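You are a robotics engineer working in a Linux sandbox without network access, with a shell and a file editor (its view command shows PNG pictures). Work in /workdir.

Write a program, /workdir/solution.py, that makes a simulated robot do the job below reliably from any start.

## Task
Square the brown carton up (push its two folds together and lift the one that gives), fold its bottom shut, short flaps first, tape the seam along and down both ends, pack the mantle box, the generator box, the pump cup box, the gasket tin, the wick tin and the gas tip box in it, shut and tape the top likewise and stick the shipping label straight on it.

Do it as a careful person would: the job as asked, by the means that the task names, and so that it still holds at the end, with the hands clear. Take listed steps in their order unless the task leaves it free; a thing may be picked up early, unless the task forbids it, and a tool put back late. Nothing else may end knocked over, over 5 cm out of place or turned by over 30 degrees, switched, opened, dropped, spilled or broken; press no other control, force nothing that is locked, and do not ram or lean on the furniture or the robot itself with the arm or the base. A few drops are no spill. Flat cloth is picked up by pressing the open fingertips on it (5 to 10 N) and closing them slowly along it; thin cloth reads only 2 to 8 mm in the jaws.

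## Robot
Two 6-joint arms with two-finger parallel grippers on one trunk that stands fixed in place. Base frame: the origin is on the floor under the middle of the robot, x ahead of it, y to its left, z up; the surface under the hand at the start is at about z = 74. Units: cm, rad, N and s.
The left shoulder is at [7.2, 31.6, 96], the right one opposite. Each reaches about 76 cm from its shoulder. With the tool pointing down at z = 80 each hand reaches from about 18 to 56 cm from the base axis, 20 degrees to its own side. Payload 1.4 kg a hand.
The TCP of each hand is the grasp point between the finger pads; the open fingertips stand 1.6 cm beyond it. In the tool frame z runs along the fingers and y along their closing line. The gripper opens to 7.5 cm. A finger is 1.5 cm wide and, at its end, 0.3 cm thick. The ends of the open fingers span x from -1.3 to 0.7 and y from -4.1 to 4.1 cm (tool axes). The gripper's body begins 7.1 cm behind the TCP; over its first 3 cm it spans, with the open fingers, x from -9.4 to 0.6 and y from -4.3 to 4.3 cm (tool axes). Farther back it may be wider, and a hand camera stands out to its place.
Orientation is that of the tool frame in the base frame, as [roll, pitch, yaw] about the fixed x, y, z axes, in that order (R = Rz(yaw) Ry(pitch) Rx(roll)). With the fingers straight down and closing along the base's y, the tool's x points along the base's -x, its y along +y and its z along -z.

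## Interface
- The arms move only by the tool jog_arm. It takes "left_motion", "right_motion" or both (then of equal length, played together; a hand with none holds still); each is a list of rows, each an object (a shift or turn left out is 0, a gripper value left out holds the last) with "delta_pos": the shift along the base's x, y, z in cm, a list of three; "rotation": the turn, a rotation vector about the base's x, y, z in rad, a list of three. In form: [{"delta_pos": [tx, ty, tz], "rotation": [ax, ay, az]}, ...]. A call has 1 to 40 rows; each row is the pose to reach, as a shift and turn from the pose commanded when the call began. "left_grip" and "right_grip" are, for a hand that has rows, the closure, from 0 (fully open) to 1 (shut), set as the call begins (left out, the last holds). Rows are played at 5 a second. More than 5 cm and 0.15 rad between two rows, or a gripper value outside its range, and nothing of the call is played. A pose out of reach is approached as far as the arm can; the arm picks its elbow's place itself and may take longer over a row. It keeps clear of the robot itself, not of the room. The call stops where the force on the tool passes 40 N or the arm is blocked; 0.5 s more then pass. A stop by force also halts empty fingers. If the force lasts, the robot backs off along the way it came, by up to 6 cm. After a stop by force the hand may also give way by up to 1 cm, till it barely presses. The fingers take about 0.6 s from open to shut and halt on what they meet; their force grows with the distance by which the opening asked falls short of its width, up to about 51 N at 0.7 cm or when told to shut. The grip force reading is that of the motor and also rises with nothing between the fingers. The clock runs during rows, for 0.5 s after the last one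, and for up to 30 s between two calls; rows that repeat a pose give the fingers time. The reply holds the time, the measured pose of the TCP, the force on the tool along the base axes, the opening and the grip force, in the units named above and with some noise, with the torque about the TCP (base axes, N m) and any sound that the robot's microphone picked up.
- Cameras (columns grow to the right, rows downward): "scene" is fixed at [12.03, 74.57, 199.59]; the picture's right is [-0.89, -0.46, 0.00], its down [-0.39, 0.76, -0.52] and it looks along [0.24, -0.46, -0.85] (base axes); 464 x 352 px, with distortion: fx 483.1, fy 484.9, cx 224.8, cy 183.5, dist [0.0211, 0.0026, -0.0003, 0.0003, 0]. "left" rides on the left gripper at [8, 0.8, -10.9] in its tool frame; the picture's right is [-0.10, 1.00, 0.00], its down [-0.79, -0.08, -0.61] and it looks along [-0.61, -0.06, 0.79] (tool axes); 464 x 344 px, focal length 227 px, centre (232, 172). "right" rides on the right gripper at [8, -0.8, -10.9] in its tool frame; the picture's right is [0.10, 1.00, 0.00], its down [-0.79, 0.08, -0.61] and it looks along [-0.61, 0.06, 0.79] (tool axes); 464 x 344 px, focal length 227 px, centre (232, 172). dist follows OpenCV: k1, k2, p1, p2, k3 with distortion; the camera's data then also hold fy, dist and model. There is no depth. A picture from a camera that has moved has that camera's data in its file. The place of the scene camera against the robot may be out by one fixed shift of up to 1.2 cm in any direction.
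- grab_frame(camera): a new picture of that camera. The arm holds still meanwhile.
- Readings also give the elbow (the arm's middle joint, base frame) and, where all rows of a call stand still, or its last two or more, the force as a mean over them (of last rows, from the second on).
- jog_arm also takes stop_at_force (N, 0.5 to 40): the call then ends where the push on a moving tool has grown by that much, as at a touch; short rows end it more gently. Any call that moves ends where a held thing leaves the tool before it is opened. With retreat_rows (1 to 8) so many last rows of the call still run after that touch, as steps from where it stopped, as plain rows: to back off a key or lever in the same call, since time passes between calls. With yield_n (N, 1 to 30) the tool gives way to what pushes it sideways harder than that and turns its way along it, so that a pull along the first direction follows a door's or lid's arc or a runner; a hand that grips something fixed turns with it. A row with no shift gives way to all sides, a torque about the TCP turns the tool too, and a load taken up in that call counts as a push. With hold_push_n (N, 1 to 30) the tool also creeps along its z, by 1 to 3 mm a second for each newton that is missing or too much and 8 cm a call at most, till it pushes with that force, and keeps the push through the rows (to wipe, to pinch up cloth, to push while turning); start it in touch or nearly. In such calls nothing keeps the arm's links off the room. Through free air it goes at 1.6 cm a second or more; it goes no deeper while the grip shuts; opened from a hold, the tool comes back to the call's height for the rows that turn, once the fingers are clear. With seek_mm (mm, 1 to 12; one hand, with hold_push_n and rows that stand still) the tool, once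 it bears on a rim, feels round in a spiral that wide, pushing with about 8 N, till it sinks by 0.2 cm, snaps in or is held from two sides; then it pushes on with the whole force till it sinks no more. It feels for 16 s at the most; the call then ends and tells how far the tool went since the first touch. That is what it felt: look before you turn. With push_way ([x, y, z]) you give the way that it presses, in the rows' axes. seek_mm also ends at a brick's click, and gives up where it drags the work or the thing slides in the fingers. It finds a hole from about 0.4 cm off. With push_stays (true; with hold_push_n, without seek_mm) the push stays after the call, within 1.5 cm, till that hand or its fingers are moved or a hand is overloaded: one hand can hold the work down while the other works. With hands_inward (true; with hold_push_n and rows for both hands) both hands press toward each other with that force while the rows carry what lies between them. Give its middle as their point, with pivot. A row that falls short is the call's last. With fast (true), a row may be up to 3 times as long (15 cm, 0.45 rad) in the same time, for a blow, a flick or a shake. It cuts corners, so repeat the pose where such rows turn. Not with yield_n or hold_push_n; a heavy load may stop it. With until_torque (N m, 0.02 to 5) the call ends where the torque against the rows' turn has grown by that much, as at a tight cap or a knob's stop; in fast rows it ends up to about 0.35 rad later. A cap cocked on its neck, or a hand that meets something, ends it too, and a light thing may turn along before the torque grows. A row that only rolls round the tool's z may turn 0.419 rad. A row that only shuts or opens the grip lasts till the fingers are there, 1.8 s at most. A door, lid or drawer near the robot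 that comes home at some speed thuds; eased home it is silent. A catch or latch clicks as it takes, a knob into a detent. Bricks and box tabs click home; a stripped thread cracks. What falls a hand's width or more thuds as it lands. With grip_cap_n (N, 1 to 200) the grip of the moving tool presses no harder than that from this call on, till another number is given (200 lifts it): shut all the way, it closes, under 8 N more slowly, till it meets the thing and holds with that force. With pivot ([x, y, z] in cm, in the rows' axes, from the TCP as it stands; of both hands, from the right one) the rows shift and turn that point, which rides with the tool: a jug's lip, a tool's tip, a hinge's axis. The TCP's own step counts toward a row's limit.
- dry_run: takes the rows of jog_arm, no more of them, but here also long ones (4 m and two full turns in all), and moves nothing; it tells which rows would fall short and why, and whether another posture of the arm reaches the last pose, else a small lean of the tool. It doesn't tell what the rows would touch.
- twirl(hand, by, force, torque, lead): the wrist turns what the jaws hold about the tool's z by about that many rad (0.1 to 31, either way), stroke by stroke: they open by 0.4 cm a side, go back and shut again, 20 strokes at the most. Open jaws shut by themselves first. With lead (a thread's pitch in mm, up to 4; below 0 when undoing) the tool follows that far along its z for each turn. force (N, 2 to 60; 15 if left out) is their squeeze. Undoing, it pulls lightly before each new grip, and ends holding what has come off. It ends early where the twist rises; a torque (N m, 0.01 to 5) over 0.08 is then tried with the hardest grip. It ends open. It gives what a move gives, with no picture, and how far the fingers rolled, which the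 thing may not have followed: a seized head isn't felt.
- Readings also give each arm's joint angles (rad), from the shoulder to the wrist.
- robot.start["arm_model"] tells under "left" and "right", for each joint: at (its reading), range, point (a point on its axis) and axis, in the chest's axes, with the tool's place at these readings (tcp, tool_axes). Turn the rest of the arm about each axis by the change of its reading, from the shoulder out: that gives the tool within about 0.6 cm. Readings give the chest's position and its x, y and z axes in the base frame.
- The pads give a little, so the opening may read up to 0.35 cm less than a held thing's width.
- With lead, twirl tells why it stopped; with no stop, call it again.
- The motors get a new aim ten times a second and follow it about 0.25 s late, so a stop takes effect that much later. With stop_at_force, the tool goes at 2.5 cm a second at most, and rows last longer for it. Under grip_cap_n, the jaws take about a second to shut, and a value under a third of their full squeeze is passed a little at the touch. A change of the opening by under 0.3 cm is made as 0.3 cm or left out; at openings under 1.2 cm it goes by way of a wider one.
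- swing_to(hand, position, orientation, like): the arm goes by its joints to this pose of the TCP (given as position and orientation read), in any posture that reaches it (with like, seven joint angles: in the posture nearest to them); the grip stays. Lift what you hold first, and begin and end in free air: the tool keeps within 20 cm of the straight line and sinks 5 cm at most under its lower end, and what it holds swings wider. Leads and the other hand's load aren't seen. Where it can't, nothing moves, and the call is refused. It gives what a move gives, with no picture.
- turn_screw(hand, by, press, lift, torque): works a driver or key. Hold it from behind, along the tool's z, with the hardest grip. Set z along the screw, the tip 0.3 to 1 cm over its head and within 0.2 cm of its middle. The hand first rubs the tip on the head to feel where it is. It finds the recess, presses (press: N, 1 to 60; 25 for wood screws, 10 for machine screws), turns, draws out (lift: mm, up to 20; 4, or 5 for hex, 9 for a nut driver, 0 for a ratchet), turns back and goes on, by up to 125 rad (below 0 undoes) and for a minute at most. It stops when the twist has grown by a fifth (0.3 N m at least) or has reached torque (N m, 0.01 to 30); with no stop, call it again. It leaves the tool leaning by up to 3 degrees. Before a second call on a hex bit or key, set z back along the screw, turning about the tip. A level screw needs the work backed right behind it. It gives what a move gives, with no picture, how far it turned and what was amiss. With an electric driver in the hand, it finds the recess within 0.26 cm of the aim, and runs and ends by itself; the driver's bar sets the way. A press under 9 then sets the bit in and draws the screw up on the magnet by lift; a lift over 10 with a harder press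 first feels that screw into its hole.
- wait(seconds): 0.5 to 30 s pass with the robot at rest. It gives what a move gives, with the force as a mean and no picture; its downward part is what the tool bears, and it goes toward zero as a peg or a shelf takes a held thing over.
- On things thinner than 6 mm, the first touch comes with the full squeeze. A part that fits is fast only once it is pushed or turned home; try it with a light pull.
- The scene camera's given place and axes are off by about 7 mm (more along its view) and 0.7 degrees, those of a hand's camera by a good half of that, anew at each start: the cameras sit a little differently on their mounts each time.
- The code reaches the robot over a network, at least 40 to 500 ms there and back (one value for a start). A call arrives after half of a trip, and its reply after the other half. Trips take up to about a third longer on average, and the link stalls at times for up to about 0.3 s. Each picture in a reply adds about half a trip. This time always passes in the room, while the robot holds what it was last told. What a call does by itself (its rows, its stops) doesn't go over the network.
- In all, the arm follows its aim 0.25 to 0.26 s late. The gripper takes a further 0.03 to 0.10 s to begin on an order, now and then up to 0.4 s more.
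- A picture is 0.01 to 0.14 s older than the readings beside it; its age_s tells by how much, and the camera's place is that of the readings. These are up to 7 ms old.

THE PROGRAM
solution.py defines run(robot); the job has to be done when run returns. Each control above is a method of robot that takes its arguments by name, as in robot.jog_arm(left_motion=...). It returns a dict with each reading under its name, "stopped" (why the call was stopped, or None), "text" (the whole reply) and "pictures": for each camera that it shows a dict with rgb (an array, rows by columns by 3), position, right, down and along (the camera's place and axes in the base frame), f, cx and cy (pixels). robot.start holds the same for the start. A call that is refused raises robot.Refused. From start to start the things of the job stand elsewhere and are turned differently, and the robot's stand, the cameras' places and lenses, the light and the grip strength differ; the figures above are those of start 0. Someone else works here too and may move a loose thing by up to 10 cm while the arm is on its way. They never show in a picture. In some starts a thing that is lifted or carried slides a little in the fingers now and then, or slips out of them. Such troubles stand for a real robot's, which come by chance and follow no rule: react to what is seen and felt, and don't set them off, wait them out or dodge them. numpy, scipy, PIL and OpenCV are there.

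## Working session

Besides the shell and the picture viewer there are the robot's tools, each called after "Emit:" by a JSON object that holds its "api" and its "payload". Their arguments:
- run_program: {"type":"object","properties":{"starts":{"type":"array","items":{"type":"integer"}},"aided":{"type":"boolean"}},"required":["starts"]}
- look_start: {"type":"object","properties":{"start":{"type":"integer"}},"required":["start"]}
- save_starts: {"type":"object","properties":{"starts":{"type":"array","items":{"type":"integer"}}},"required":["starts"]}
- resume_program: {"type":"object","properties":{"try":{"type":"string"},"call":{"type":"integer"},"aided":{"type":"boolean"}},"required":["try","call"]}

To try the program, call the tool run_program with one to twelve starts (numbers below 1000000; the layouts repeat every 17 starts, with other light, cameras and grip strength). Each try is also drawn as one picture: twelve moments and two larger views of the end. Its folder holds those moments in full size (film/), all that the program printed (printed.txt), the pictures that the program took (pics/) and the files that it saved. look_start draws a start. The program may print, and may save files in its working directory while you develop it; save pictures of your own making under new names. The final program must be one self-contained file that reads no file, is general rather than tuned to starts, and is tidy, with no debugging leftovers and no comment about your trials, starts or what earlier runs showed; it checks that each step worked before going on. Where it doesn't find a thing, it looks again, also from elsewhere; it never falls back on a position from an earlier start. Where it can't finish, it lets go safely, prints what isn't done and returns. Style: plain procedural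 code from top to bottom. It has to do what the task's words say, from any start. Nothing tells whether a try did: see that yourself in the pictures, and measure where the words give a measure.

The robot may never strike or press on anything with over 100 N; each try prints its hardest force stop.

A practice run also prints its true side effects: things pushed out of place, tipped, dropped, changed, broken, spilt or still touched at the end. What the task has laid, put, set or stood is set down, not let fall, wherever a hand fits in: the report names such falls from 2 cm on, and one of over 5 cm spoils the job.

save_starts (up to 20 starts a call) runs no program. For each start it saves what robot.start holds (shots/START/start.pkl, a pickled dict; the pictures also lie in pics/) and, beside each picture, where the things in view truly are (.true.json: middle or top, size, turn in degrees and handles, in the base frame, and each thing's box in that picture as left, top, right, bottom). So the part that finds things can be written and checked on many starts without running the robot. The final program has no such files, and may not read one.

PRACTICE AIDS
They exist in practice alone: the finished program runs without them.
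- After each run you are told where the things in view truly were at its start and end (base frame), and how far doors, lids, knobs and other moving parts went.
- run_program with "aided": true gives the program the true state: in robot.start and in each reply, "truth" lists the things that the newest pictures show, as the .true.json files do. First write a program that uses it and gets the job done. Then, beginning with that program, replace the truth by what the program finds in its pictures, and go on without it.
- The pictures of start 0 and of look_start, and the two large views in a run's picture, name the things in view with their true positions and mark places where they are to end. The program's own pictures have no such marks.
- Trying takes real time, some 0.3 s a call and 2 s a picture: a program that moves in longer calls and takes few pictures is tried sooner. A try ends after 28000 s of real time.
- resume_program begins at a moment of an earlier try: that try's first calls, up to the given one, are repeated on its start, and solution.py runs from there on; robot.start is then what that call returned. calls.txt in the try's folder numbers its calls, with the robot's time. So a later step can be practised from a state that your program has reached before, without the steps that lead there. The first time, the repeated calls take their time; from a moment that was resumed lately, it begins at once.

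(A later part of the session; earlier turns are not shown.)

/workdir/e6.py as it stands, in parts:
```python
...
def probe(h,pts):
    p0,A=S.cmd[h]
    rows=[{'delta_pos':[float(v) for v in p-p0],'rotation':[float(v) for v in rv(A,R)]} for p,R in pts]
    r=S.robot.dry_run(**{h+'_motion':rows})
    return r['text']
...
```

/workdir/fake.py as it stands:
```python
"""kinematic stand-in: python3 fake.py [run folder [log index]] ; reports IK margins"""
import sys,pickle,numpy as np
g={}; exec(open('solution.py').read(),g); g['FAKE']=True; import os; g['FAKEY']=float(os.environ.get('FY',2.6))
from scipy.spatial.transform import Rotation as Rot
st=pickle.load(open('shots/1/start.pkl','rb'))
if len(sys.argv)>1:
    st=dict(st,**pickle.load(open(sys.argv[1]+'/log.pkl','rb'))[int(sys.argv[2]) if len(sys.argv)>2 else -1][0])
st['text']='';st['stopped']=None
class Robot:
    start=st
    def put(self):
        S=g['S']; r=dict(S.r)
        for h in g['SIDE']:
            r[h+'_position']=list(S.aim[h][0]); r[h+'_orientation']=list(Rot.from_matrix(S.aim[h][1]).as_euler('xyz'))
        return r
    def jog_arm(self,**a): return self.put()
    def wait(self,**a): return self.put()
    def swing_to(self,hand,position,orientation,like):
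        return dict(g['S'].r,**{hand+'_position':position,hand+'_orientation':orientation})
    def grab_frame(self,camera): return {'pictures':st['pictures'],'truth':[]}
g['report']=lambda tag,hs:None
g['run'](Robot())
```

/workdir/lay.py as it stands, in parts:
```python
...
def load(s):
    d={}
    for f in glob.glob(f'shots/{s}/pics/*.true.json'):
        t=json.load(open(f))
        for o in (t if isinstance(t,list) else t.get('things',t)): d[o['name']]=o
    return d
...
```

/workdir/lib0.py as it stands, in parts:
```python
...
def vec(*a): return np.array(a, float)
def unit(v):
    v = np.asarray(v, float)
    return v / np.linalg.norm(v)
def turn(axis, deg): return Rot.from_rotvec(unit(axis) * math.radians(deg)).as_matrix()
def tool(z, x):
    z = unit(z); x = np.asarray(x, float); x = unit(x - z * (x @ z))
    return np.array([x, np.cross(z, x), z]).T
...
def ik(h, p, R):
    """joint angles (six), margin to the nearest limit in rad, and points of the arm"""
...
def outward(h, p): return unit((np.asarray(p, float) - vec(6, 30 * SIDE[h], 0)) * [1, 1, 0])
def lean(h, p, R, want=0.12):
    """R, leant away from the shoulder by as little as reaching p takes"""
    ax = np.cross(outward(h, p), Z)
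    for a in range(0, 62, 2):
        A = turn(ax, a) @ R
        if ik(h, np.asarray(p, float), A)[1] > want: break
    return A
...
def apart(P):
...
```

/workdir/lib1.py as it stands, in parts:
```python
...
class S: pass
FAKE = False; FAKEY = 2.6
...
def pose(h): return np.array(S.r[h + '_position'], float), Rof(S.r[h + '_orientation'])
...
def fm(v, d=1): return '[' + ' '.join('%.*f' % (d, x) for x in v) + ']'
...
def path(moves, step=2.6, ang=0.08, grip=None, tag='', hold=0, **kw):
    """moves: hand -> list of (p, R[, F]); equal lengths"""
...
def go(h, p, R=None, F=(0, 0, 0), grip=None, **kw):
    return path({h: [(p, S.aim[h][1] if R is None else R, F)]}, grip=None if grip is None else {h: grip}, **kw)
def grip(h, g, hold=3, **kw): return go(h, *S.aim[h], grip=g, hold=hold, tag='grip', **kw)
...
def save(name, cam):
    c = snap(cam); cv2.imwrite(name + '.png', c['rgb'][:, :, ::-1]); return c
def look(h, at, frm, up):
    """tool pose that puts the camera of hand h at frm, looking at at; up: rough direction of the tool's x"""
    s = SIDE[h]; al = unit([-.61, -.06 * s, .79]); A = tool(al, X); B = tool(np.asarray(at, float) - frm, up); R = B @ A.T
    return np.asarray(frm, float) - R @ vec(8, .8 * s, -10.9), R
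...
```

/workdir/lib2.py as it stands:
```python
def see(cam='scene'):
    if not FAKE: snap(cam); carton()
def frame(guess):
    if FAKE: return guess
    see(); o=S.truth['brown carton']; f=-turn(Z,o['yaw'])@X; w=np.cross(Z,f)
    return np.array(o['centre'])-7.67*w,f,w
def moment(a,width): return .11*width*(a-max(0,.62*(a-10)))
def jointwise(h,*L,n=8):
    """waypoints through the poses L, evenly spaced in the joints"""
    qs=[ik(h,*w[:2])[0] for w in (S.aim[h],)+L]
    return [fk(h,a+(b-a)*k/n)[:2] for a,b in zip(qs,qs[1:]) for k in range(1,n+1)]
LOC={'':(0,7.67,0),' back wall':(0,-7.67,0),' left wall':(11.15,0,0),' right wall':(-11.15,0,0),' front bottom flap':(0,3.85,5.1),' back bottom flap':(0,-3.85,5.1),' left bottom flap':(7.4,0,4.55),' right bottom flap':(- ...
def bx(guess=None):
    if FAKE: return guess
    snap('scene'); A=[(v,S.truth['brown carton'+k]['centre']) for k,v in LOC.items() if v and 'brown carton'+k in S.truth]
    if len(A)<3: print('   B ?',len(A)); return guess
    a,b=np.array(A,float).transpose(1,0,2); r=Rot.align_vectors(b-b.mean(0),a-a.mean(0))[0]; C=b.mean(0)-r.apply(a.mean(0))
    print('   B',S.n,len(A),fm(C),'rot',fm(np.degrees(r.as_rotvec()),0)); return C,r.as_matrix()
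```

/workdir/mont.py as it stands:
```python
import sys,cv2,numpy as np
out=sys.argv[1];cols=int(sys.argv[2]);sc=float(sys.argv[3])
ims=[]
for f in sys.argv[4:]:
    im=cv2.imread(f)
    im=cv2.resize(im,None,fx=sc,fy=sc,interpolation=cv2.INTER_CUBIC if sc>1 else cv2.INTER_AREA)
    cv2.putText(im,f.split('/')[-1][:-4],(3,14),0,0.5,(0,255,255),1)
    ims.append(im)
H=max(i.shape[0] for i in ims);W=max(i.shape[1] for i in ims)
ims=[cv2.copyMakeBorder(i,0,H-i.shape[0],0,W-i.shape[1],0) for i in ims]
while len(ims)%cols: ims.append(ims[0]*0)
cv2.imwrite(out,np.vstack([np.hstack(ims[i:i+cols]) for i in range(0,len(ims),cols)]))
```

Emit:
{"api": "resume_program", "payload": {"try": "runs/097_start1", "call": 195, "aided": true}}

```text
start 1: the program ran to its end; ended at 469 s after 30 calls; force stops 0; side effects: none; picture: runs/098_start1/film.png
truly, at the start (base frame, cm): brown carton middle [51.4, 10.1, 74.2], turned -88.0 degrees; mantle box middle [43.4, 39.2, 76.7], turned 67.0 degrees; brown carton inside top [46.9, 9.9, 81.8], turned -88.0 degrees; generator box middle [63.7, 32.1, 76.4], turned 68.0 degrees; pump cup box middle [47.1, 49.1, 76.6], turned 72.0 degrees; gasket tin middle [53.0, 35.1, 76.4], turned 67.0 degrees; wick tin middle [56.9, 45.4, 76.8], turned 72.0 degrees; gas tip box middle [67.6, 42.4, 76.5], turned 72.0 degrees; shipping label middle [54.4, -39.9, 82.7], turned -89.0 degrees; brown carton back bottom flap middle [43.0, -5.2, 75.1], turned to 0.0 degrees (shut 90.0, open 0.0); brown carton front bottom flap middle [42.5, 9.8, 74.2], turned to 0.0 degrees (shut 90.0, open 0.0); brown carton left bottom flap middle [42.8, 13.3, 74.8], turned to 0.0 degrees (shut 90.0, open 0.0); brown carton back wall middle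 [51.9, -4.9, 75.1], turned to 178.0 degrees (shut 90.0, open 0.0); brown carton left wall middle [51.3, 13.6, 74.8], turned to 2.0 degrees (shut 90.0, open 0.0); brown carton back top flap middle [60.7, -4.7, 75.1], turned to 0.0 degrees (shut 90.0, open 0.0); red tape gun middle [53.5, -24.4, 78.1], turned 1.0 degrees
truly, at the end (base frame, cm): brown carton middle [42.7, 10.9, 79.2], turned 0.0 degrees; mantle box middle [43.4, 39.2, 76.7], turned 67.0 degrees; generator box middle [63.7, 32.1, 76.4], turned 68.0 degrees; pump cup box middle [47.1, 49.1, 76.6], turned 72.0 degrees; gasket tin middle [53.0, 35.1, 76.4], turned 67.0 degrees; wick tin middle [56.9, 45.4, 76.8], turned 72.0 degrees; gas tip box middle [67.6, 42.4, 76.5], turned 72.0 degrees; shipping label middle [54.4, -39.9, 82.7], turned -89.0 degrees; brown carton front top flap middle [42.7, 11.0, 88.1], turned to -1.1 degrees (shut 90.0, open 0.0); brown carton left top flap middle [31.7, 3.2, 87.7], turned to 1.3 degrees (shut 90.0, open 0.0); brown carton right top flap middle [53.9, 3.3, 87.7], turned to 0.7 degrees (shut 90.0, open 0.0); brown carton back top flap middle [42.9, -4.4, 88.1], turned to 0.7 degrees (shut 90.0, open 0.0); brown carton left wall middle [31.6, 3.2, 79.2], turned to 89.5 degrees (shut 90.0, open 0.0); brown carton right wall middle [54.0, 3.3, 79.2], turned to 89.5 degrees (shut 90.0, open 0.0); brown carton front bottom flap middle [42.7, 7.1, 74.2], turned to 90.3 degrees (shut 90.0, open 0.0); brown carton back wall middle [42.9, -4.4, 79.2], turned to 90.5 degrees (shut 90.0, open 0.0)
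truly, parts that move: brown carton back bottom flap turns from 90 (shut) to 0 (open) degrees: 0 at the start, 0 to 90.5 on the way, 90.2 at the end; brown carton front bottom flap turns from 90 (shut) to 0 (open) degrees: 0 at the start, 0 to 90.6 on the way, 90.3 at the end; brown carton left bottom flap turns from 90 (shut) to 0 (open) degrees: 0 at the start, 0 to 94.5 on the way, 91.4 at the end; brown carton back wall turns from 90 (shut) to 0 (open) degrees: 178 at the start, 90.5 to 178 on the way, 90.5 at the end; brown carton left wall turns from 90 (shut) to 0 (open) degrees: 2 at the start, 2 to 89.5 on the way, 89.5 at the end; brown carton back top flap turns from 90 (shut) to 0 (open) degrees: 0 at the start, 0 to 0.7 on the way, 0.7 at the end; brown carton right bottom flap turns from 90 (shut) to 0 (open) degrees: 93.5 at the start, 90.3 to 93.6 on the way, 90.3 at the end; brown carton right wall turns from 90 (shut) to 0 (open) degrees: 89.5 at the start, 89.5 to 89.5 on the way, 89.5 at the end
-- flip1 195
   T 196 bbf=90 rbf=93 lbf=94 fbf=90 | carton [42.9 -0.6 86.6] y-175 t90 | gun [53.7 -25.0 78.1] y0 t0
   T 200 bbf=90 fbf=90 lbf=94 rbf=92 | carton [43.2 7.5 86.6] y180 t90
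   B 204 6 [42.7 -0.0 89.3] rot [-0 18 2]
   B 206 6 [38.9 -0.1 90.3] rot [-5 72 6]
   B 208 6 [41.6 -0.2 89.9] rot [-6 77 5]
   B 210 6 [46.2 -0.2 88.0] rot [-7 80 6]
   B 212 6 [48.9 -0.1 85.5] rot [-6 92 6]
-- flip2 214
   B 215 6 [49.2 -0.0 85.3] rot [-6 90 6]
218 grip l p[38.1 6.0 85.4] e[0.2 -0.2 -0.2] a[-0 0 0] F[-2 1 2] w0.27  
   B 220 7 [42.5 3.2 80.9] rot [-0 173 -1]
221  l p[42.5 11.5 91.0] e[0.5 -0.1 1.7] a[-0 -2 1] F[-5 3 6] w0.27  
   B 222 7 [42.5 3.2 79.9] rot [-0 175 0]
223 grip l p[42.5 11.5 89.9] e[0.5 -0.2 0.6] a[-0 -2 1] F[-1 0 2] w2.95  
   B 225 5 [42.8 3.2 79.2] rot [1 -180 -0]
```

```bash
cd /workdir; python3 - <<'E'
import cv2,numpy as np
T=[]
for s in range(17):
    im=cv2.imread(f'shots/{s}/pics/000_scene.png'); cv2.putText(im,str(s),(3,18),0,.7,(0,255,255),2); T.append(cv2.resize(im,(464,352)))
T.append(T[0]*0)
cv2.imwrite('v/all1.png',np.vstack([np.hstack(T[i:i+3]) for i in range(0,9,3)]))
cv2.imwrite('v/all2.png',np.vstack([np.hstack(T[i:i+3]) for i in range(9,18,3)]))
E
```

```text
(no output)
```

View /workdir/v/all1.png

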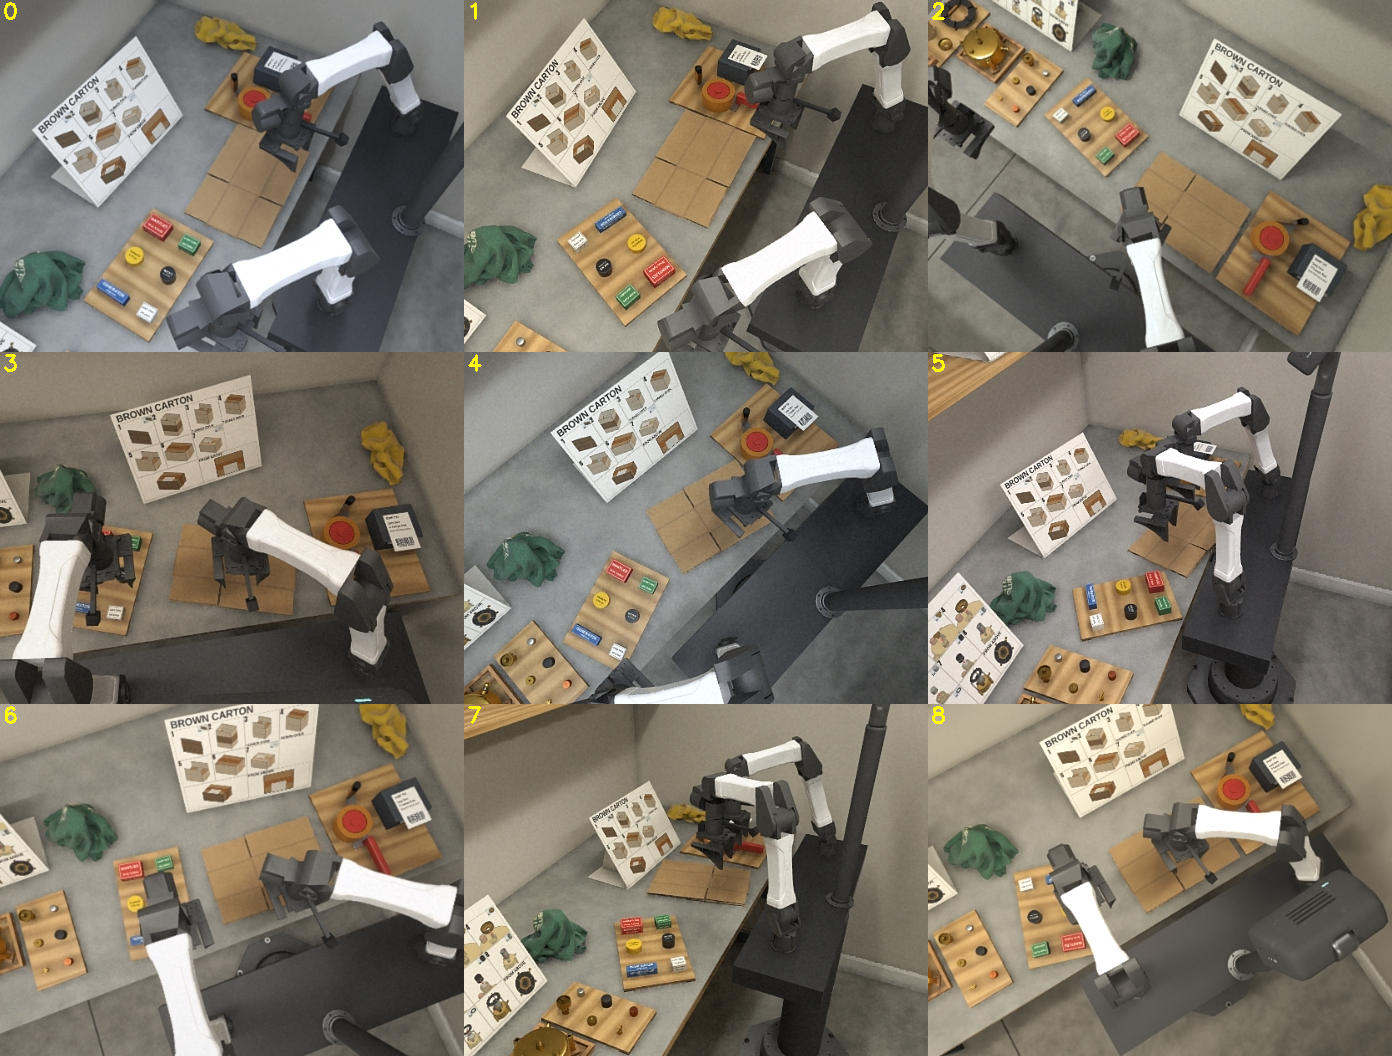

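View /workdir/v/all2.png

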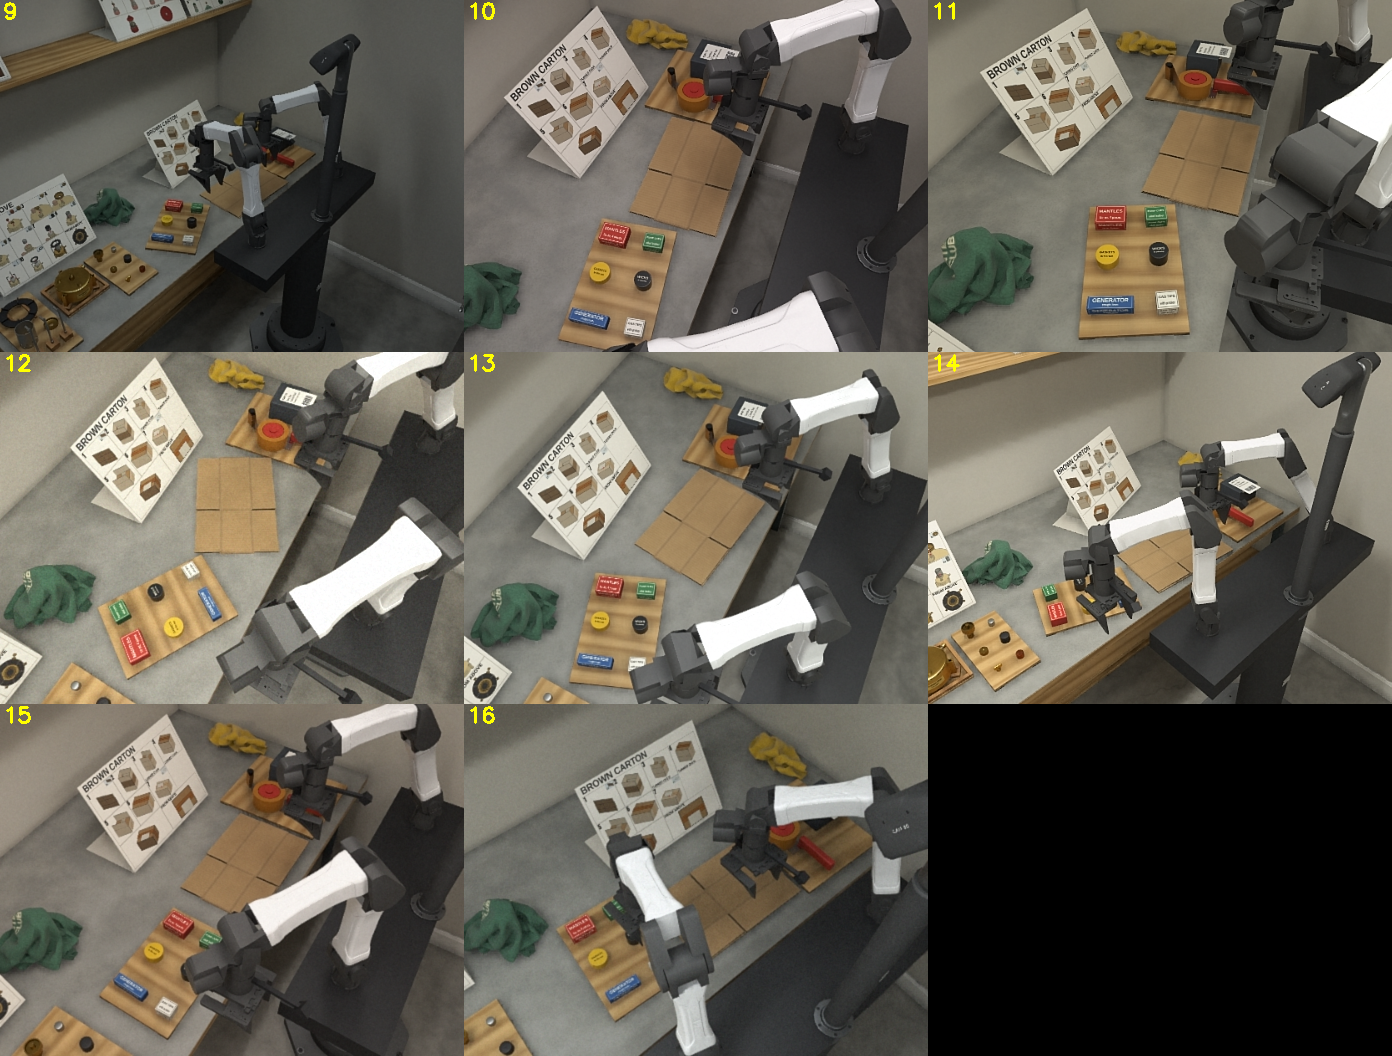

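```bash
cd /workdir && cat > an17.py <<'E'
exec(open('lib0.py').read())
from lay import load
N=['mantle box','generator box','pump cup box','gasket tin','wick tin','gas tip box']
d=load(3); print([k for k in d if 'carton' not in k])
B=[o for k,o in d.items() if 'board' in k or 'order' in k][0]; print(B)
Rb=turn(Z,B['yaw']); loc=np.array([(np.array(d[n]['centre'])-B['centre'])@Rb for n in N]); print(loc, [d[n]['yaw']-B['yaw'] for n in N],[d[n]['size'] for n in N])
for s in range(17):
    d=load(s); ok=[i for i,n in enumerate(N) if n in d]; P=np.array([d[N[i]]['centre'] for i in ok]); L=loc[ok]
    a=(L-L.mean(0))[:,:2]; b=(P-P.mean(0))[:,:2]; th=math.degrees(math.atan2((a[:,0]*b[:,1]-a[:,1]*b[:,0]).sum(),(a*b).sum())); R=turn(Z,th); c=P.mean(0)-R@L.mean(0)
    res=np.abs((P-c)@R-L)[:,:2].max()
    cs=[c+R@vec(i*B['size'][0]/2,j*B['size'][1]/2,0) for i,j in ((1,1),(1,-1),(-1,-1),(-1,1))]
    pts=np.array([cs[i]+(cs[(i+1)%4]-cs[i])*t for i in range(4) for t in np.linspace(0,1,20)])
    lab=d.get('shipping label',{'centre':[0,0,0],'yaw':0}); ci=d.get('brown carton inside',{'yaw':0,'top':[0,0]})
    e=lambda a,b:pts[(pts[:,0]>a)&(pts[:,0]<b),1].min(initial=99)
    print(s,'board',c[:2].round(),'yaw %.0f res %.1f'%(th,res),'right edge x<54: %.0f all %.0f'%(e(28,54),e(0,99)),'| label',lab['centre'][:2],lab['yaw'],'edge~%.0f toolL %.0f'%(lab['centre'][0]-17,lab['centre'][1]+23.4),'| r',np.hypot(P[:,0]-6,P[:,1]-30).round(),'carton',ci['top'][:2],ci['yaw'])
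def need(p,f,want=.07):
    w=np.cross(Z,f)
    for a in range(0,40,1):
        if ik('left',p,turn(w,-a)@tool(-Z,-f))[1]>want: return a
    return 99
for yaw in (0,15):
  f=turn(Z,yaw)@X; w=np.cross(Z,f)
  for c in ((42,4),(42,0),(40,0),(42,-3),(38,-3)):
    print(yaw,c,*[[need(vec(*c,z)+1.6*f+y*w,f) for z in (77,80,83,86,90,96)] for y in (-3,3)])
E
python3 an17.py
```

```text
['mantle box', 'generator box', 'pump cup box', 'gasket tin', 'wick tin', 'gas tip box', 'shipping label', 'order board']
{'name': 'order board', 'centre': [40.8, 35.4, 74.6], 'size': [21.0, 32.0, 1.2], 'yaw': -108.0, 'tilt': 0, 'foot_top_z': [74.0, 75.2], 'box': [212, 0, 397, 188]}
[[ -5.04  10.98   2.1 ]
 [ -4.48 -10.5    1.8 ]
 [  5.46  11.03   2.  ]
 [ -5.53   0.52   1.8 ]
 [  5.51   0.53   2.2 ]
 [  6.47 -10.52   1.9 ]] [-2.0, -2.0, 2.0, -2.0, 2.0, 3.0] [[7.0, 5.0, 3.0], [9.0, 2.6, 2.4], [5.0, 4.0, 2.8], [5.0, 5.0, 2.4], [4.2, 4.2, 3.2], [4.2, 3.6, 2.6]]
0 board [52. 40.] yaw 177 res 0.1 right edge x<54: 24 all 23 | label [48.1, -40.1] -91.0 edge~31 toolL -17 | r [51. 55. 40. 52. 42. 45.] carton [36.2, 9.5] -90.0
1 board [55. 40.] yaw 69 res 0.0 right edge x<54: 30 all 25 | label [54.4, -39.9] -89.0 edge~37 toolL -16 | r [39. 58. 45. 47. 53. 63.] carton [46.9, 9.9] -88.0
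2 board [54. 35.] yaw 169 res 0.0 right edge x<54: 19 all 17 | label [51.0, -51.5] -90.0 edge~34 toolL -28 | r [51. 56. 41. 53. 43. 46.] carton [42.5, -0.2] -90.0
3 board [41. 35.] yaw -108 res 0.0 right edge x<54: 20 all 20 | label [39.0, -53.0] -90.0 edge~22 toolL -30 | r [47. 29. 44. 38. 34. 23.] carton [35.7, 4.9] -106.0
4 board [38. 47.] yaw -161 res 0.0 right edge x<54: 28 all 28 | label [42.8, -41.4] -90.0 edge~26 toolL -18 | r [41. 43. 31. 42. 31. 33.] carton [37.1, 11.5] -104.0
5 board [40. 30.] yaw 125 res 0.1 right edge x<54: 12 all 12 | label [39.8, -58.0] -91.0 edge~23 toolL -35 | r [30. 45. 22. 37. 30. 40.] carton [30.0, -0.8] -103.0
6 board [46. 37.] yaw -98 res 0.1 right edge x<54: 25 all 24 | label [44.4, -46.3] -88.0 edge~27 toolL -23 | r [52. 32. 50. 43. 40. 29.] carton [39.3, 7.7] -93.0
7 board [46. 35.] yaw -143 res 0.0 right edge x<54: 16 all 16 | label [0, 0] 0 edge~-17 toolL 23 | r [51. 41. 43. 45. 36. 30.] carton [41.4, -14.6] 13.0
8 board [40. 41.] yaw 71 res 0.1 right edge x<54: 26 all 26 | label [41.0, -46.5] -90.0 edge~24 toolL -23 | r [24. 43. 32. 33. 39. 48.] carton [32.5, 4.8] -90.0
9 board [45. 33.] yaw -150 res 0.0 right edge x<54: 13 all 13 | label [47.5, -49.8] -90.0 edge~30 toolL -26 | r [49. 40. 41. 45. 35. 30.] carton [36.4, 0.4] -94.0
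10 board [50. 24.] yaw -170 res 0.0 right edge x<54: 7 all 7 | label [52.7, -56.0] -89.0 edge~36 toolL -33 | r [53. 47. 44. 49. 39. 36.] carton [40.9, -6.2] -86.0
11 board [46. 43.] yaw -159 res 0.1 right edge x<54: 25 all 25 | label [47.4, -41.4] -89.0 edge~30 toolL -18 | r [49. 48. 39. 48. 37. 37.] carton [34.9, 12.0] -90.0
12 board [51. 50.] yaw -31 res 0.1 right edge x<54: 31 all 31 | label [50.8, -36.5] -86.0 edge~34 toolL -13 | r [56. 38. 61. 47. 53. 46.] carton [44.3, 13.5] -61.0
13 board [53. 37.] yaw -159 res 0.1 right edge x<54: 18 all 18 | label [50.7, -50.2] -86.0 edge~34 toolL -27 | r [56. 51. 47. 53. 43. 40.] carton [46.0, 3.1] -98.0
14 board [48. 42.] yaw -21 res 0.1 right edge x<54: 24 all 24 | label [49.1, -43.0] -91.0 edge~32 toolL -20 | r [48. 35. 55. 40. 49. 45.] carton [41.0, 11.0] -95.0
15 board [46. 44.] yaw 179 res 0.0 right edge x<54: 28 all 28 | label [51.0, -41.5] -90.0 edge~34 toolL -18 | r [46. 51. 35. 48. 38. 42.] carton [42.5, 9.8] -90.0
16 board [45. 26.] yaw -94 res 0.0 right edge x<54: 15 all 14 | label [0, 0] 0 edge~-17 toolL 23 | r [51. 29. 51. 40. 41. 30.] carton [35.7, -0.7] -91.0
0 (42, 4) [0, 0, 0, 1, 5, 14] [0, 0, 0, 0, 0, 7]
0 (42, 0) [3, 4, 6, 8, 13, 21] [0, 0, 0, 0, 2, 11]
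0 (40, 0) [0, 0, 1, 3, 8, 17] [0, 0, 0, 0, 0, 8]
0 (42, -3) [9, 10, 12, 15, 19, 28] [0, 0, 0, 3, 7, 15]
0 (38, -3) [0, 1, 3, 5, 10, 20] [0, 0, 0, 0, 0, 9]
15 (42, 4) [0, 0, 0, 0, 5, 16] [0, 0, 0, 0, 0, 6]
15 (42, 0) [1, 3, 5, 8, 14, 25] [0, 0, 0, 0, 0, 11]
15 (40, 0) [0, 0, 0, 2, 8, 20] [0, 0, 0, 0, 0, 7]
15 (42, -3) [9, 11, 14, 17, 23, 35] [0, 0, 0, 0, 3, 15]
15 (38, -3) [0, 0, 0, 4, 10, 24] [0, 0, 0, 0, 0, 8]
```

```bash
cd /workdir && python3 - <<'E'
s=open('job.py').read()
b=s.index("STAGES")
s=s[:b]+'''ITEMS={'mantle box':(7,5,3),'generator box':(9,2.6,2.4),'gasket tin':(5,5,2.4),'pump cup box':(5,4,2.8),'wick tin':(4.2,4.2,3.2),'gas tip box':(4.2,3.6,2.6)}
def upright(guess):
    C,M=bx((guess,np.eye(3))); f=unit(M[:,0]*[1,1,0])*np.sign(M[0,0]); return C*[1,1,0],f,np.cross(Z,f)
def grasp(name,c,yaw):
    best=[]; p=vec(c[0],c[1],77.0)
    for a0 in range(0,360,15 if 'tin' in name else 90 if ITEMS[name][0]<6 else 180):
        for dy in (0,-9,9,-18,18):
            for side in (0,-8,8):
                a=turn(Z,yaw+a0+dy)@X; w=np.cross(Z,a)
                for pit in range(0,46,3):
                    R=turn(w,-pit)@turn(a,side)@tool(-Z,-a); q=p+(1-math.cos(math.radians(pit)))*-.5*Z
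                    if min(ik('left',q+k*Z,R)[1] for k in (0,3))>.07:
                        best.append((pit+2*abs(side)+.9*abs(dy)+3*(a0%180>0 and 'box' in name)+2*abs(ik('left',q,R)[0][5]),pit,side,dy,q,R)); break
    b=min(best,key=lambda b:b[0]); print(name,b[1:4]); return b[4:]
def down(p,f,want=.07):
    for a in range(0,45):
        R=turn(np.cross(Z,f),-a)@tool(-Z,-f)
        if ik('left',p,R)[1]>want: break
    return p,R
def pack():
    from_=[('mantle box',3,74.6),('generator box',-3,74.6),('gasket tin',3,77.6),('wick tin',-3,77),('pump cup box',3,80),('gas tip box',-3,80.2)]
    for name,y,z in from_:
        C,f,w=upright(vec(42.8,3.2,0))
        if FAKE: import lay; S.truth=lay.load(1)
        if name in S.truth: S.W[name]=S.truth[name]
        for n in ITEMS:
            if n in S.truth: S.W[n]=S.truth[n]
        o=S.W[name]; p,R=grasp(name,o['centre'],o['yaw']); inw=-outward('left',p)
        def above(k):
            q=p+k*Z+inw*max(0,k-3)*.6; return q,lean('left',q,R,.07)
        side=down(C+16*w+99*Z,f)
        path({'left':jointwise('left',side,above(12),above(4.5),n=3)},grip={'left':0},step=3,ang=.12,tag='#')
        go('left',p,R,step=.8,hold=2,tag='#'); grip('left',1,hold=5,grip_cap_n=15)
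        at=lambda x,zz:down(C+x*f+y*w+zz*Z,f); z+=1.8; x=1.6 if z<82 else 0
        path({'left':[above(3),above(12)]+jointwise('left',above(12),side,at(-1.5,97),n=3)[3:]+[at(-1.5,90),at(-1.5,max(83,z+1))]},step=2,ang=.1,tag='#')
        go('left',*at(x+.4,max(83,z+1)),step=.5,hold=1); bx()
        go('left',*at(x-.2,z+1),step=.6,tag='#'); go('left',*at(x-.5,z-.2),step=.4,hold=2)
        grip('left',1-min(7.5,S.r['left_gripper_width']+1.6)/7.5,hold=3)
        path({'left':[at(x-.3,max(83,z+3)),at(0,88),at(-1,97)]},step=1.5,tag='#')
        if not FAKE:
            save(name[:4],'left'); print([(n[:4],fm((np.array(S.truth[n]['centre'])-C)@np.array([f,w,Z]).T),S.truth[n]['tilt']) for n in ITEMS if n in S.truth and S.truth[n]['centre'][1]<15])
'''+s[b:].replace('flip2]','flip2,pack]')
open('job.py','w').write(s)
E
python3 mk.py runs/098_start1 flip2 | cut -c1-140
```

```text
-- pack 225
MARGIN 0.07 left # 225 [42.8 19.2 99.0] [0.26 0.57 1.04 1.47 1.59 0.26]
MARGIN 0.07 left # 228 [42.8 19.2 99.0] [0.26 0.57 1.04 1.47 1.59 0.26]
MARGIN 0.08 left # 233 [41.8 6.2 97.0] [0.56 0.73 0.85 1.46 1.64 0.55]
MARGIN 0.07 left # 234 [42.8 19.2 99.0] [0.26 0.57 1.04 1.47 1.59 0.26]
MARGIN 0.07 left # 237 [42.8 19.2 99.0] [0.26 0.57 1.04 1.47 1.59 0.26]
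MARGIN 0.07 left # 244 [42.8 19.2 99.0] [0.26 0.57 1.04 1.47 1.59 0.26]
MARGIN 0.07 left # 247 [42.8 19.2 99.0] [0.26 0.57 1.04 1.47 1.59 0.26]
MARGIN 0.08 left # 252 [41.8 6.2 97.0] [0.56 0.73 0.85 1.46 1.64 0.55]
MARGIN 0.07 left # 253 [42.8 19.2 99.0] [0.26 0.57 1.04 1.47 1.59 0.26]
MARGIN 0.07 left # 256 [42.8 19.2 99.0] [0.26 0.57 1.04 1.47 1.59 0.26]
MARGIN 0.07 left # 263 [42.8 19.2 99.0] [0.26 0.57 1.04 1.47 1.59 0.26]
MARGIN 0.07 left # 266 [42.8 19.2 99.0] [0.26 0.57 1.04 1.47 1.59 0.26]
MARGIN 0.08 left # 272 [41.8 6.2 97.0] [0.56 0.73 0.85 1.46 1.64 0.55]
MARGIN 0.07 left # 273 [42.8 19.2 99.0] [0.26 0.57 1.04 1.47 1.59 0.26]
MARGIN 0.07 left # 276 [42.8 19.2 99.0] [0.26 0.57 1.04 1.47 1.59 0.26]
resume call 225
```

Emit:
{"api": "resume_program", "payload": {"try": "runs/098_start1", "call": 225, "aided": true}}

```text
start 1: the program ran to its end; ended at 675 s after 76 calls; force stops 0; side effects: none; picture: runs/099_start1/film.png
truly, at the start (base frame, cm): brown carton middle [51.4, 10.1, 74.2], turned -88.0 degrees; mantle box middle [43.4, 39.2, 76.7], turned 67.0 degrees; brown carton inside top [46.9, 9.9, 81.8], turned -88.0 degrees; generator box middle [63.7, 32.1, 76.4], turned 68.0 degrees; pump cup box middle [47.1, 49.1, 76.6], turned 72.0 degrees; gasket tin middle [53.0, 35.1, 76.4], turned 67.0 degrees; wick tin middle [56.9, 45.4, 76.8], turned 72.0 degrees; gas tip box middle [67.6, 42.4, 76.5], turned 72.0 degrees; shipping label middle [54.4, -39.9, 82.7], turned -89.0 degrees; brown carton back bottom flap middle [43.0, -5.2, 75.1], turned to 0.0 degrees (shut 90.0, open 0.0); brown carton front bottom flap middle [42.5, 9.8, 74.2], turned to 0.0 degrees (shut 90.0, open 0.0); brown carton left bottom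 flap middle [42.8, 13.3, 74.8], turned to 0.0 degrees (shut 90.0, open 0.0); brown carton back wall middle [51.9, -4.9, 75.1], turned to 178.0 degrees (shut 90.0, open 0.0); brown carton left wall middle [51.3, 13.6, 74.8], turned to 2.0 degrees (shut 90.0, open 0.0); brown carton back top flap middle [60.7, -4.7, 75.1], turned to 0.0 degrees (shut 90.0, open 0.0); red tape gun middle [53.5, -24.4, 78.1], turned 1.0 degrees
truly, at the end (base frame, cm): brown carton middle [41.2, 9.1, 79.2], turned 16.0 degrees; mantle box middle [44.5, 3.5, 76.1], turned 15.0 degrees; brown carton inside top [43.2, 1.7, 74.8], turned 16.0 degrees; generator box middle [43.0, -2.1, 75.9], turned 7.0 degrees; pump cup box middle [41.8, 5.4, 81.2], turned 15.0 degrees; gasket tin middle [42.4, 4.4, 78.7], turned 84.0 degrees; wick tin middle [52.7, 0.3, 76.8], turned 17.0 degrees; gas tip box middle [41.4, -2.3, 78.6], turned 114.0 degrees; shipping label middle [54.4, -39.9, 82.7], turned -89.0 degrees; brown carton back top flap middle [45.4, -5.8, 88.1], turned to -1.5 degrees (shut 90.0, open 0.0); brown carton left top flap middle [32.6, -1.3, 87.7], turned to 1.1 degrees (shut 90.0, open 0.0); brown carton front top flap middle [41.2, 9.2, 88.1], turned to -1.3 degrees (shut 90.0, open 0.0); brown carton right top flap middle [54.2, 4.7, 87.7], turned to -1.4 degrees (shut 90.0, open 0.0); brown carton back wall middle [45.4, -5.7, 79.2], turned to 90.5 degrees (shut 90.0, open 0.0); brown carton left wall middle [32.5, -1.3, 79.2], turned to 89.5 degrees (shut 90.0, open 0.0); brown carton right wall middle [54.1, 4.7, 79.2], turned to 89.5 degrees (shut 90.0, open 0.0)
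truly, parts that move: brown carton back bottom flap turns from 90 (shut) to 0 (open) degrees: 0 at the start, 0 to 90.3 on the way, 90 at the end; brown carton front bottom flap turns from 90 (shut) to 0 (open) degrees: 0 at the start, 0 to 90.5 on the way, 90 at the end; brown carton left bottom flap turns from 90 (shut) to 0 (open) degrees: 0 at the start, 0 to 94.4 on the way, 89.7 at the end; brown carton back wall turns from 90 (shut) to 0 (open) degrees: 178 at the start, 90.5 to 178 on the way, 90.5 at the end; brown carton left wall turns from 90 (shut) to 0 (open) degrees: 2 at the start, 2 to 89.5 on the way, 89.5 at the end; brown carton back top flap turns from 90 (shut) to 0 (open) degrees: 0 at the start, -6.2 to 1.3 on the way, -1.5 at the end; brown carton right bottom flap turns from 90 (shut) to 0 (open) degrees: 92.6 at the start, 89.7 to 92.6 on the way, 89.7 at the end; brown carton right wall turns from 90 (shut) to 0 (open) degrees: 89.5 at the start, 89.5 to 89.5 on the way, 89.5 at the end
.63  
244  l p[45.1 0.8 83.6] e[0.2 -0.8 0.6] a[-1 -1 1] F[2 -2 2] w2.60  
   B 245 6 [43.0 1.4 79.2] rot [27 -178 0]
247  l p[43.6 1.2 79.6] e[-0.3 -0.5 3.4] a[-1 0 0] F[3 -2 15] w2.53  
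248 grip l p[43.9 0.9 79.1] e[-0.0 -0.7 2.9] a[-1 -0 0] F[-5 4 11] w4.14  
[('mant', '[1.5 -1.4 76.1]', 4), ('gene', '[0.4 -3.8 78.7]', 4)]
   B 251 4 [43.2 1.4 79.2] rot [27 -178 -0]
gasket tin (0, 0, 0)
254 grip l p[53.3 35.0 77.0] e[0.3 -0.1 -0.0] a[0 -1 0] F[-8 -1 2] w4.91  
256  l p[44.4 4.6 82.8] e[0.1 -0.3 -0.2] a[0 -1 1] F[-9 4 0] w4.91  
   B 257 6 [43.2 1.6 79.3] rot [26 -178 0]
259  l p[44.1 3.5 81.0] e[0.8 -1.1 1.8] a[-3 -1 0] F[4 -2 8] w4.89  
260 grip l p[44.3 3.1 80.6] e[0.9 -1.4 1.4] a[-3 -2 0] F[2 -0 5] w6.50  
[('mant', '[1.6 2.2 76.1]', 4), ('gene', '[-1.2 -2.9 75.9]', 90), ('gask', '[0.3 1.0 78.7]', 4)]
   B 263 4 [43.0 2.2 79.2] rot [28 -178 -0]
wick tin (0, 0, 0)
266 grip l p[57.3 45.2 76.9] e[0.4 -0.2 -0.1] a[-0 -0 0] F[-5 -1 1] w4.20  
269  l p[45.7 -0.2 82.9] e[-0.1 -0.2 -0.1] a[0 0 0] F[-6 2 -1] w4.19  
   B 270 6 [43.1 2.1 79.3] rot [28 -178 -0]
272  l p[45.6 -1.0 81.4] e[0.7 -0.7 2.8] a[-2 -2 0] F[-0 1 8] w4.10  
273 grip l p[45.4 -0.9 81.6] e[0.5 -0.6 3.0] a[-2 -2 0] F[-0 0 7] w5.66  
[('mant', '[1.6 0.7 76.1]', 4), ('gene', '[-1.3 -4.3 75.9]', 90), ('gask', '[0.3 0.3 78.7]', 4), ('wick', '[8.8 -5.1 76.8]', 90)]
   B 276 4 [43.2 1.6 79.2] rot [27 -178 -0]
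pump cup box (0, 0, 0)
279 grip l p[47.6 48.8 76.9] e[0.5 -0.3 -0.1] a[0 -0 0] F[-1 -0 1] w4.03  
282  l p[44.4 4.8 82.8] e[0.2 -0.2 -0.2] a[0 -0 0] F[-6 3 -0] w4.03  
   B 283 6 [43.3 1.5 79.2] rot [28 -177 0]
285  l p[43.5 4.6 81.6] e[0.1 -0.2 0.0] a[0 -0 0] F[6 -2 2] w3.98  
286 grip l p[43.5 4.5 81.5] e[0.1 -0.3 -0.1] a[0 -0 0] F[4 -1 1] w5.59  
[('mant', '[1.5 2.3 76.1]', 4), ('gene', '[-1.4 -2.7 75.9]', 90), ('gask', '[0.1 1.9 78.7]', 4), ('pump', '[-0.1 3.2 81.3]', 4), ('wick', '[8.6 -3.5 76.8]', 90)]
   B 289 5 [42.9 2.4 79.2] rot [27 -178 -0]
gas tip box (42, 0, 0)
292 grip l p[68.0 42.1 77.0] e[0.4 -0.3 0.1] a[-0 -1 1] F[-2 -0 2] w4.17  
295  l p[44.3 -0.5 83.0] e[0.2 -0.2 0.0] a[1 -0 1] F[-4 3 1] w4.17  
   B 296 7 [43.0 2.3 79.2] rot [-26 178 -0]
298  l p[43.4 -0.7 81.5] e[0.0 -0.1 -0.3] a[1 0 0] F[7 -4 -1] w4.17  
299 grip l p[43.3 -0.7 81.5] e[-0.0 -0.1 -0.3] a[1 0 0] F[6 -3 -1] w5.75  
[('mant', '[1.9 0.6 76.1]', 4), ('gene', '[-1.2 -4.3 75.9]', 90), ('gask', '[0.1 2.1 78.7]', 4), ('pump', '[-0.2 3.2 81.2]', 4), ('wick', '[8.7 -4.9 76.8]', 90), ('gas ', '[-2.8 -4.0 78.6]', 4)]
```

```bash
cd /workdir && R=$(ls -d runs/* | tail -1); head -c 3000 $R/printed.txt | cut -c1-170; python3 mont.py v/m.png 3 1 $R/{mant,gene,gask,wick,pump,"gas "}.png
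```

```text
-- pack 225
   B 226 5 [42.8 3.2 79.2] rot [1 -180 -0]
mantle box (0, 0, 0)
229 grip l p[43.9 38.9 76.9] e[0.5 -0.3 -0.1] a[0 -1 0] F[-3 -1 2] w5.03  
231  l p[44.9 6.0 82.9] e[0.1 -0.3 -0.1] a[0 -1 0] F[-6 3 0] w5.03  
   B 232 6 [42.8 3.4 79.3] rot [0 180 0]
234  l p[44.9 5.6 76.7] e[1.0 -0.7 0.5] a[-1 -2 0] F[3 -1 3] w5.03  the left forearm leant on something, up to 5 N
235 grip l p[44.9 5.5 76.7] e[1.0 -0.8 0.5] a[-1 -2 0] F[2 -1 2] w6.62  the left forearm leant on something, up to 6 N
[('mant', '[1.4 2.8 76.1]', 4)]
   B 238 4 [42.8 4.6 79.2] rot [1 -180 -0]
generator box (27, -8, 0)
241 grip l p[64.2 31.9 77.0] e[0.5 -0.2 0.1] a[0 -1 0] F[-2 1 1] w2.63  
244  l p[45.1 0.8 83.6] e[0.2 -0.8 0.6] a[-1 -1 1] F[2 -2 2] w2.60  
   B 245 6 [43.0 1.4 79.2] rot [27 -178 0]
247  l p[43.6 1.2 79.6] e[-0.3 -0.5 3.4] a[-1 0 0] F[3 -2 15] w2.53  
248 grip l p[43.9 0.9 79.1] e[-0.0 -0.7 2.9] a[-1 -0 0] F[-5 4 11] w4.14  
[('mant', '[1.5 -1.4 76.1]', 4), ('gene', '[0.4 -3.8 78.7]', 4)]
   B 251 4 [43.2 1.4 79.2] rot [27 -178 -0]
gasket tin (0, 0, 0)
254 grip l p[53.3 35.0 77.0] e[0.3 -0.1 -0.0] a[0 -1 0] F[-8 -1 2] w4.91  
256  l p[44.4 4.6 82.8] e[0.1 -0.3 -0.2] a[0 -1 1] F[-9 4 0] w4.91  
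   B 257 6 [43.2 1.6 79.3] rot [26 -178 0]
259  l p[44.1 3.5 81.0] e[0.8 -1.1 1.8] a[-3 -1 0] F[4 -2 8] w4.89  
260 grip l p[44.3 3.1 80.6] e[0.9 -1.4 1.4] a[-3 -2 0] F[2 -0 5] w6.50  
[('mant', '[1.6 2.2 76.1]', 4), ('gene', '[-1.2 -2.9 75.9]', 90), ('gask', '[0.3 1.0 78.7]', 4)]
   B 263 4 [43.0 2.2 79.2] rot [28 -178 -0]
wick tin (0, 0, 0)
266 grip l p[57.3 45.2 76.9] e[0.4 -0.2 -0.1] a[-0 -0 0] F[-5 -1 1] w4.20  
269  l p[45.7 -0.2 82.9] e[-0.1 -0.2 -0.1] a[0 0 0] F[-6 2 -1] w4.19  
   B 270 6 [43.1 2.1 79.3] rot [28 -178 -0]
272  l p[45.6 -1.0 81.4] e[0.7 -0.7 2.8] a[-2 -2 0] F[-0 1 8] w4.10  
273 grip l p[45.4 -0.9 81.6] e[0.5 -0.6 3.0] a[-2 -2 0] F[-0 0 7] w5.66  
[('mant', '[1.6 0.7 76.1]', 4), ('gene', '[-1.3 -4.3 75.9]', 90), ('gask', '[0.3 0.3 78.7]', 4), ('wick', '[8.8 -5.1 76.8]', 90)]
   B 276 4 [43.2 1.6 79.2] rot [27 -178 -0]
pump cup box (0, 0, 0)
279 grip l p[47.6 48.8 76.9] e[0.5 -0.3 -0.1] a[0 -0 0] F[-1 -0 1] w4.03  
282  l p[44.4 4.8 82.8] e[0.2 -0.2 -0.2] a[0 -0 0] F[-6 3 -0] w4.03  
   B 283 6 [43.3 1.5 79.2] rot [28 -177 0]
285  l p[43.5 4.6 81.6] e[0.1 -0.2 0.0] a[0 -0 0] F[6 -2 2] w3.98  
286 grip l p[43.5 4.5 81.5] e[0.1 -0.3 -0.1] a[0 -0 0] F[4 -1 1] w5.59  
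[('mant', '[1.5 2.3 76.1]', 4), ('gene', '[-1.4 -2.7 75.9]', 90), ('gask', '[0.1 1.9 78.7]', 4), ('pump', '[-0.1 3.2 81.3]', 4), ('wick', '[8.6 -3.5 76.8]', 90)]
   B 289 5 [42.9 2.4 79.2] rot [27 -178 -0]
gas tip box (42, 0, 0)
292 grip l p[68.0 42.1 77.0] e[0.4 -0.3 0.1] a[-0 -1 1] F[-2 -0 2] w4.17  
295  l p[44.3 -0.5 83.0] e[0.2 -0.2 0.0] a[1 -0 1] F[-4 3 1] w4.17  
   B 296 7 [43.0 2.3 79.2] rot [-26 178 -0]
298  l p[43.4 -0.7 81.5] e[0.0 -0.1 -0.3] a[1 0 0] F[7 -4 -1] w4.17  
299 grip l p[43.3 -0.7 81.5] e[-0.0 -0.1 -0.3] a[1 0 0] F[6 -3 -1] w5.75  
[('mant', '[1.9 0.6 76.1]', 4), 
```

View /workdir/v/m.png

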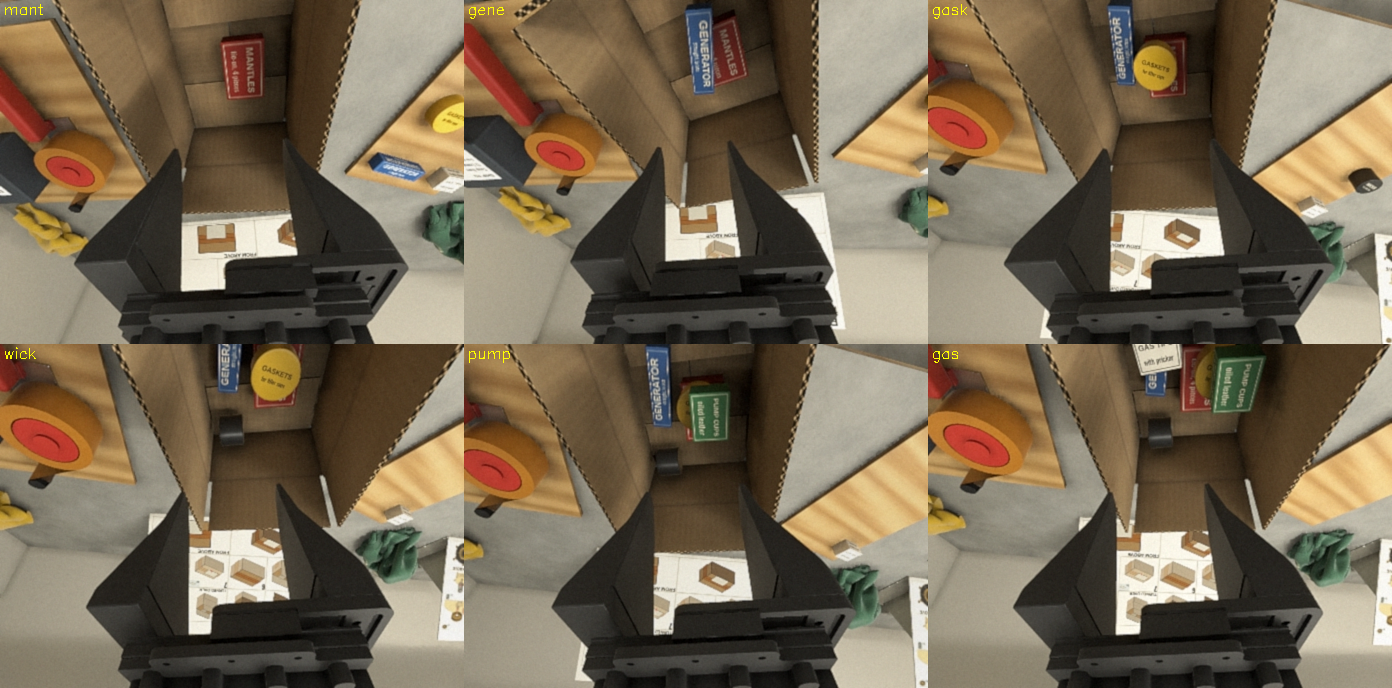

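```bash
cd /workdir && python3 - <<'E'
s=open('job.py').read()
b=s.index("STAGES")
s=s[:b]+'''def probe():
    C,f,w=upright(vec(42.8,3.2,0))
    go('left',vec(36,6,104),tool(-Z,-X),grip=.5,tag='#')
    for k,(frm,up) in enumerate(((vec(40,-16,112),Z),(vec(40,-14,102),X))):
        c=[look('right',vec(37,6,112),frm,u) for u in (Z,-Z,X,-X,X+Z,X-Z,-X-Z,Z-X)]
        go('right',*max(c,key=lambda l:min(ik('right',*l)[1],.2)+.01*apart({'right':l,'left':S.aim['left']})[0]),grip=0,tag='#',hold=2); save('h%d'%k,'right')
    go('right',vec(30,-28,102),tool(vec(.3,0,-1),-X),tag='#')
    for z in (82,79,76.5):
        for d in ((1,0),(0,1),(-1,0),(0,-1)):
            at=lambda x,y,zz:down(C+x*f+y*w+zz*Z,f)
            path({'left':([at(-1.5,0,97),at(-1.5,0,83)] if S.aim['left'][0][2]>90 else [])+[at(1,0,S.aim['left'][0][2] if S.aim['left'][0][2]<90 else 83),at(1,0,z),at(1+3.5*d[0],4*d[1],z)]},step=.8,tag='#',hold=1)
            C,f,w=upright(vec(42.8,3.2,0)); p,R=pose('left'); M=np.array([f,w,Z]); print('P',z,d,fm(M@(p-C)),'tool x',fm(M@R[:,0],2),'z',fm(M@R[:,2],2))
    go('left',*at(1,0,83),tag='#');go('left',*at(0,0,97),tag='#')
'''+s[b:].replace('flip2,pack]','flip2,probe]')
open('job.py','w').write(s)
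E
python3 mk.py runs/098_start1 flip2 | cut -c1-140
```

```text
-- probe 225
MARGIN -0.34 left # 225 [36.0 6.0 104.0] [0.61 0.77 0.49 1.88 1.57 0.61]
CLOSE -0.6 pair 04 call 226 row 24/35 [42.9 0.8 103.9] [36.6 -8.5 109.2]
CLOSE -0.4 pair 00 call 228 row 1/13 [42.9 0.8 103.9] [38.8 -2.2 111.3]
CLOSE 0.7 pair 04 call 230 row 7/27 [42.9 0.8 103.9] [36.1 -9.7 107.2]
MARGIN -0.30 left # 231 [36.4 5.8 103.4] [0.61 0.76 0.54 1.83 1.58 0.61]
MARGIN 0.07 left # 235 [43.8 -0.8 82.0] [0.63 1.21 0.57 1.35 1.58 0.63]
MARGIN 0.08 left # 240 [47.3 3.2 76.5] [0.53 1.31 0.59 1.23 1.58 0.53]
resume call 225
```

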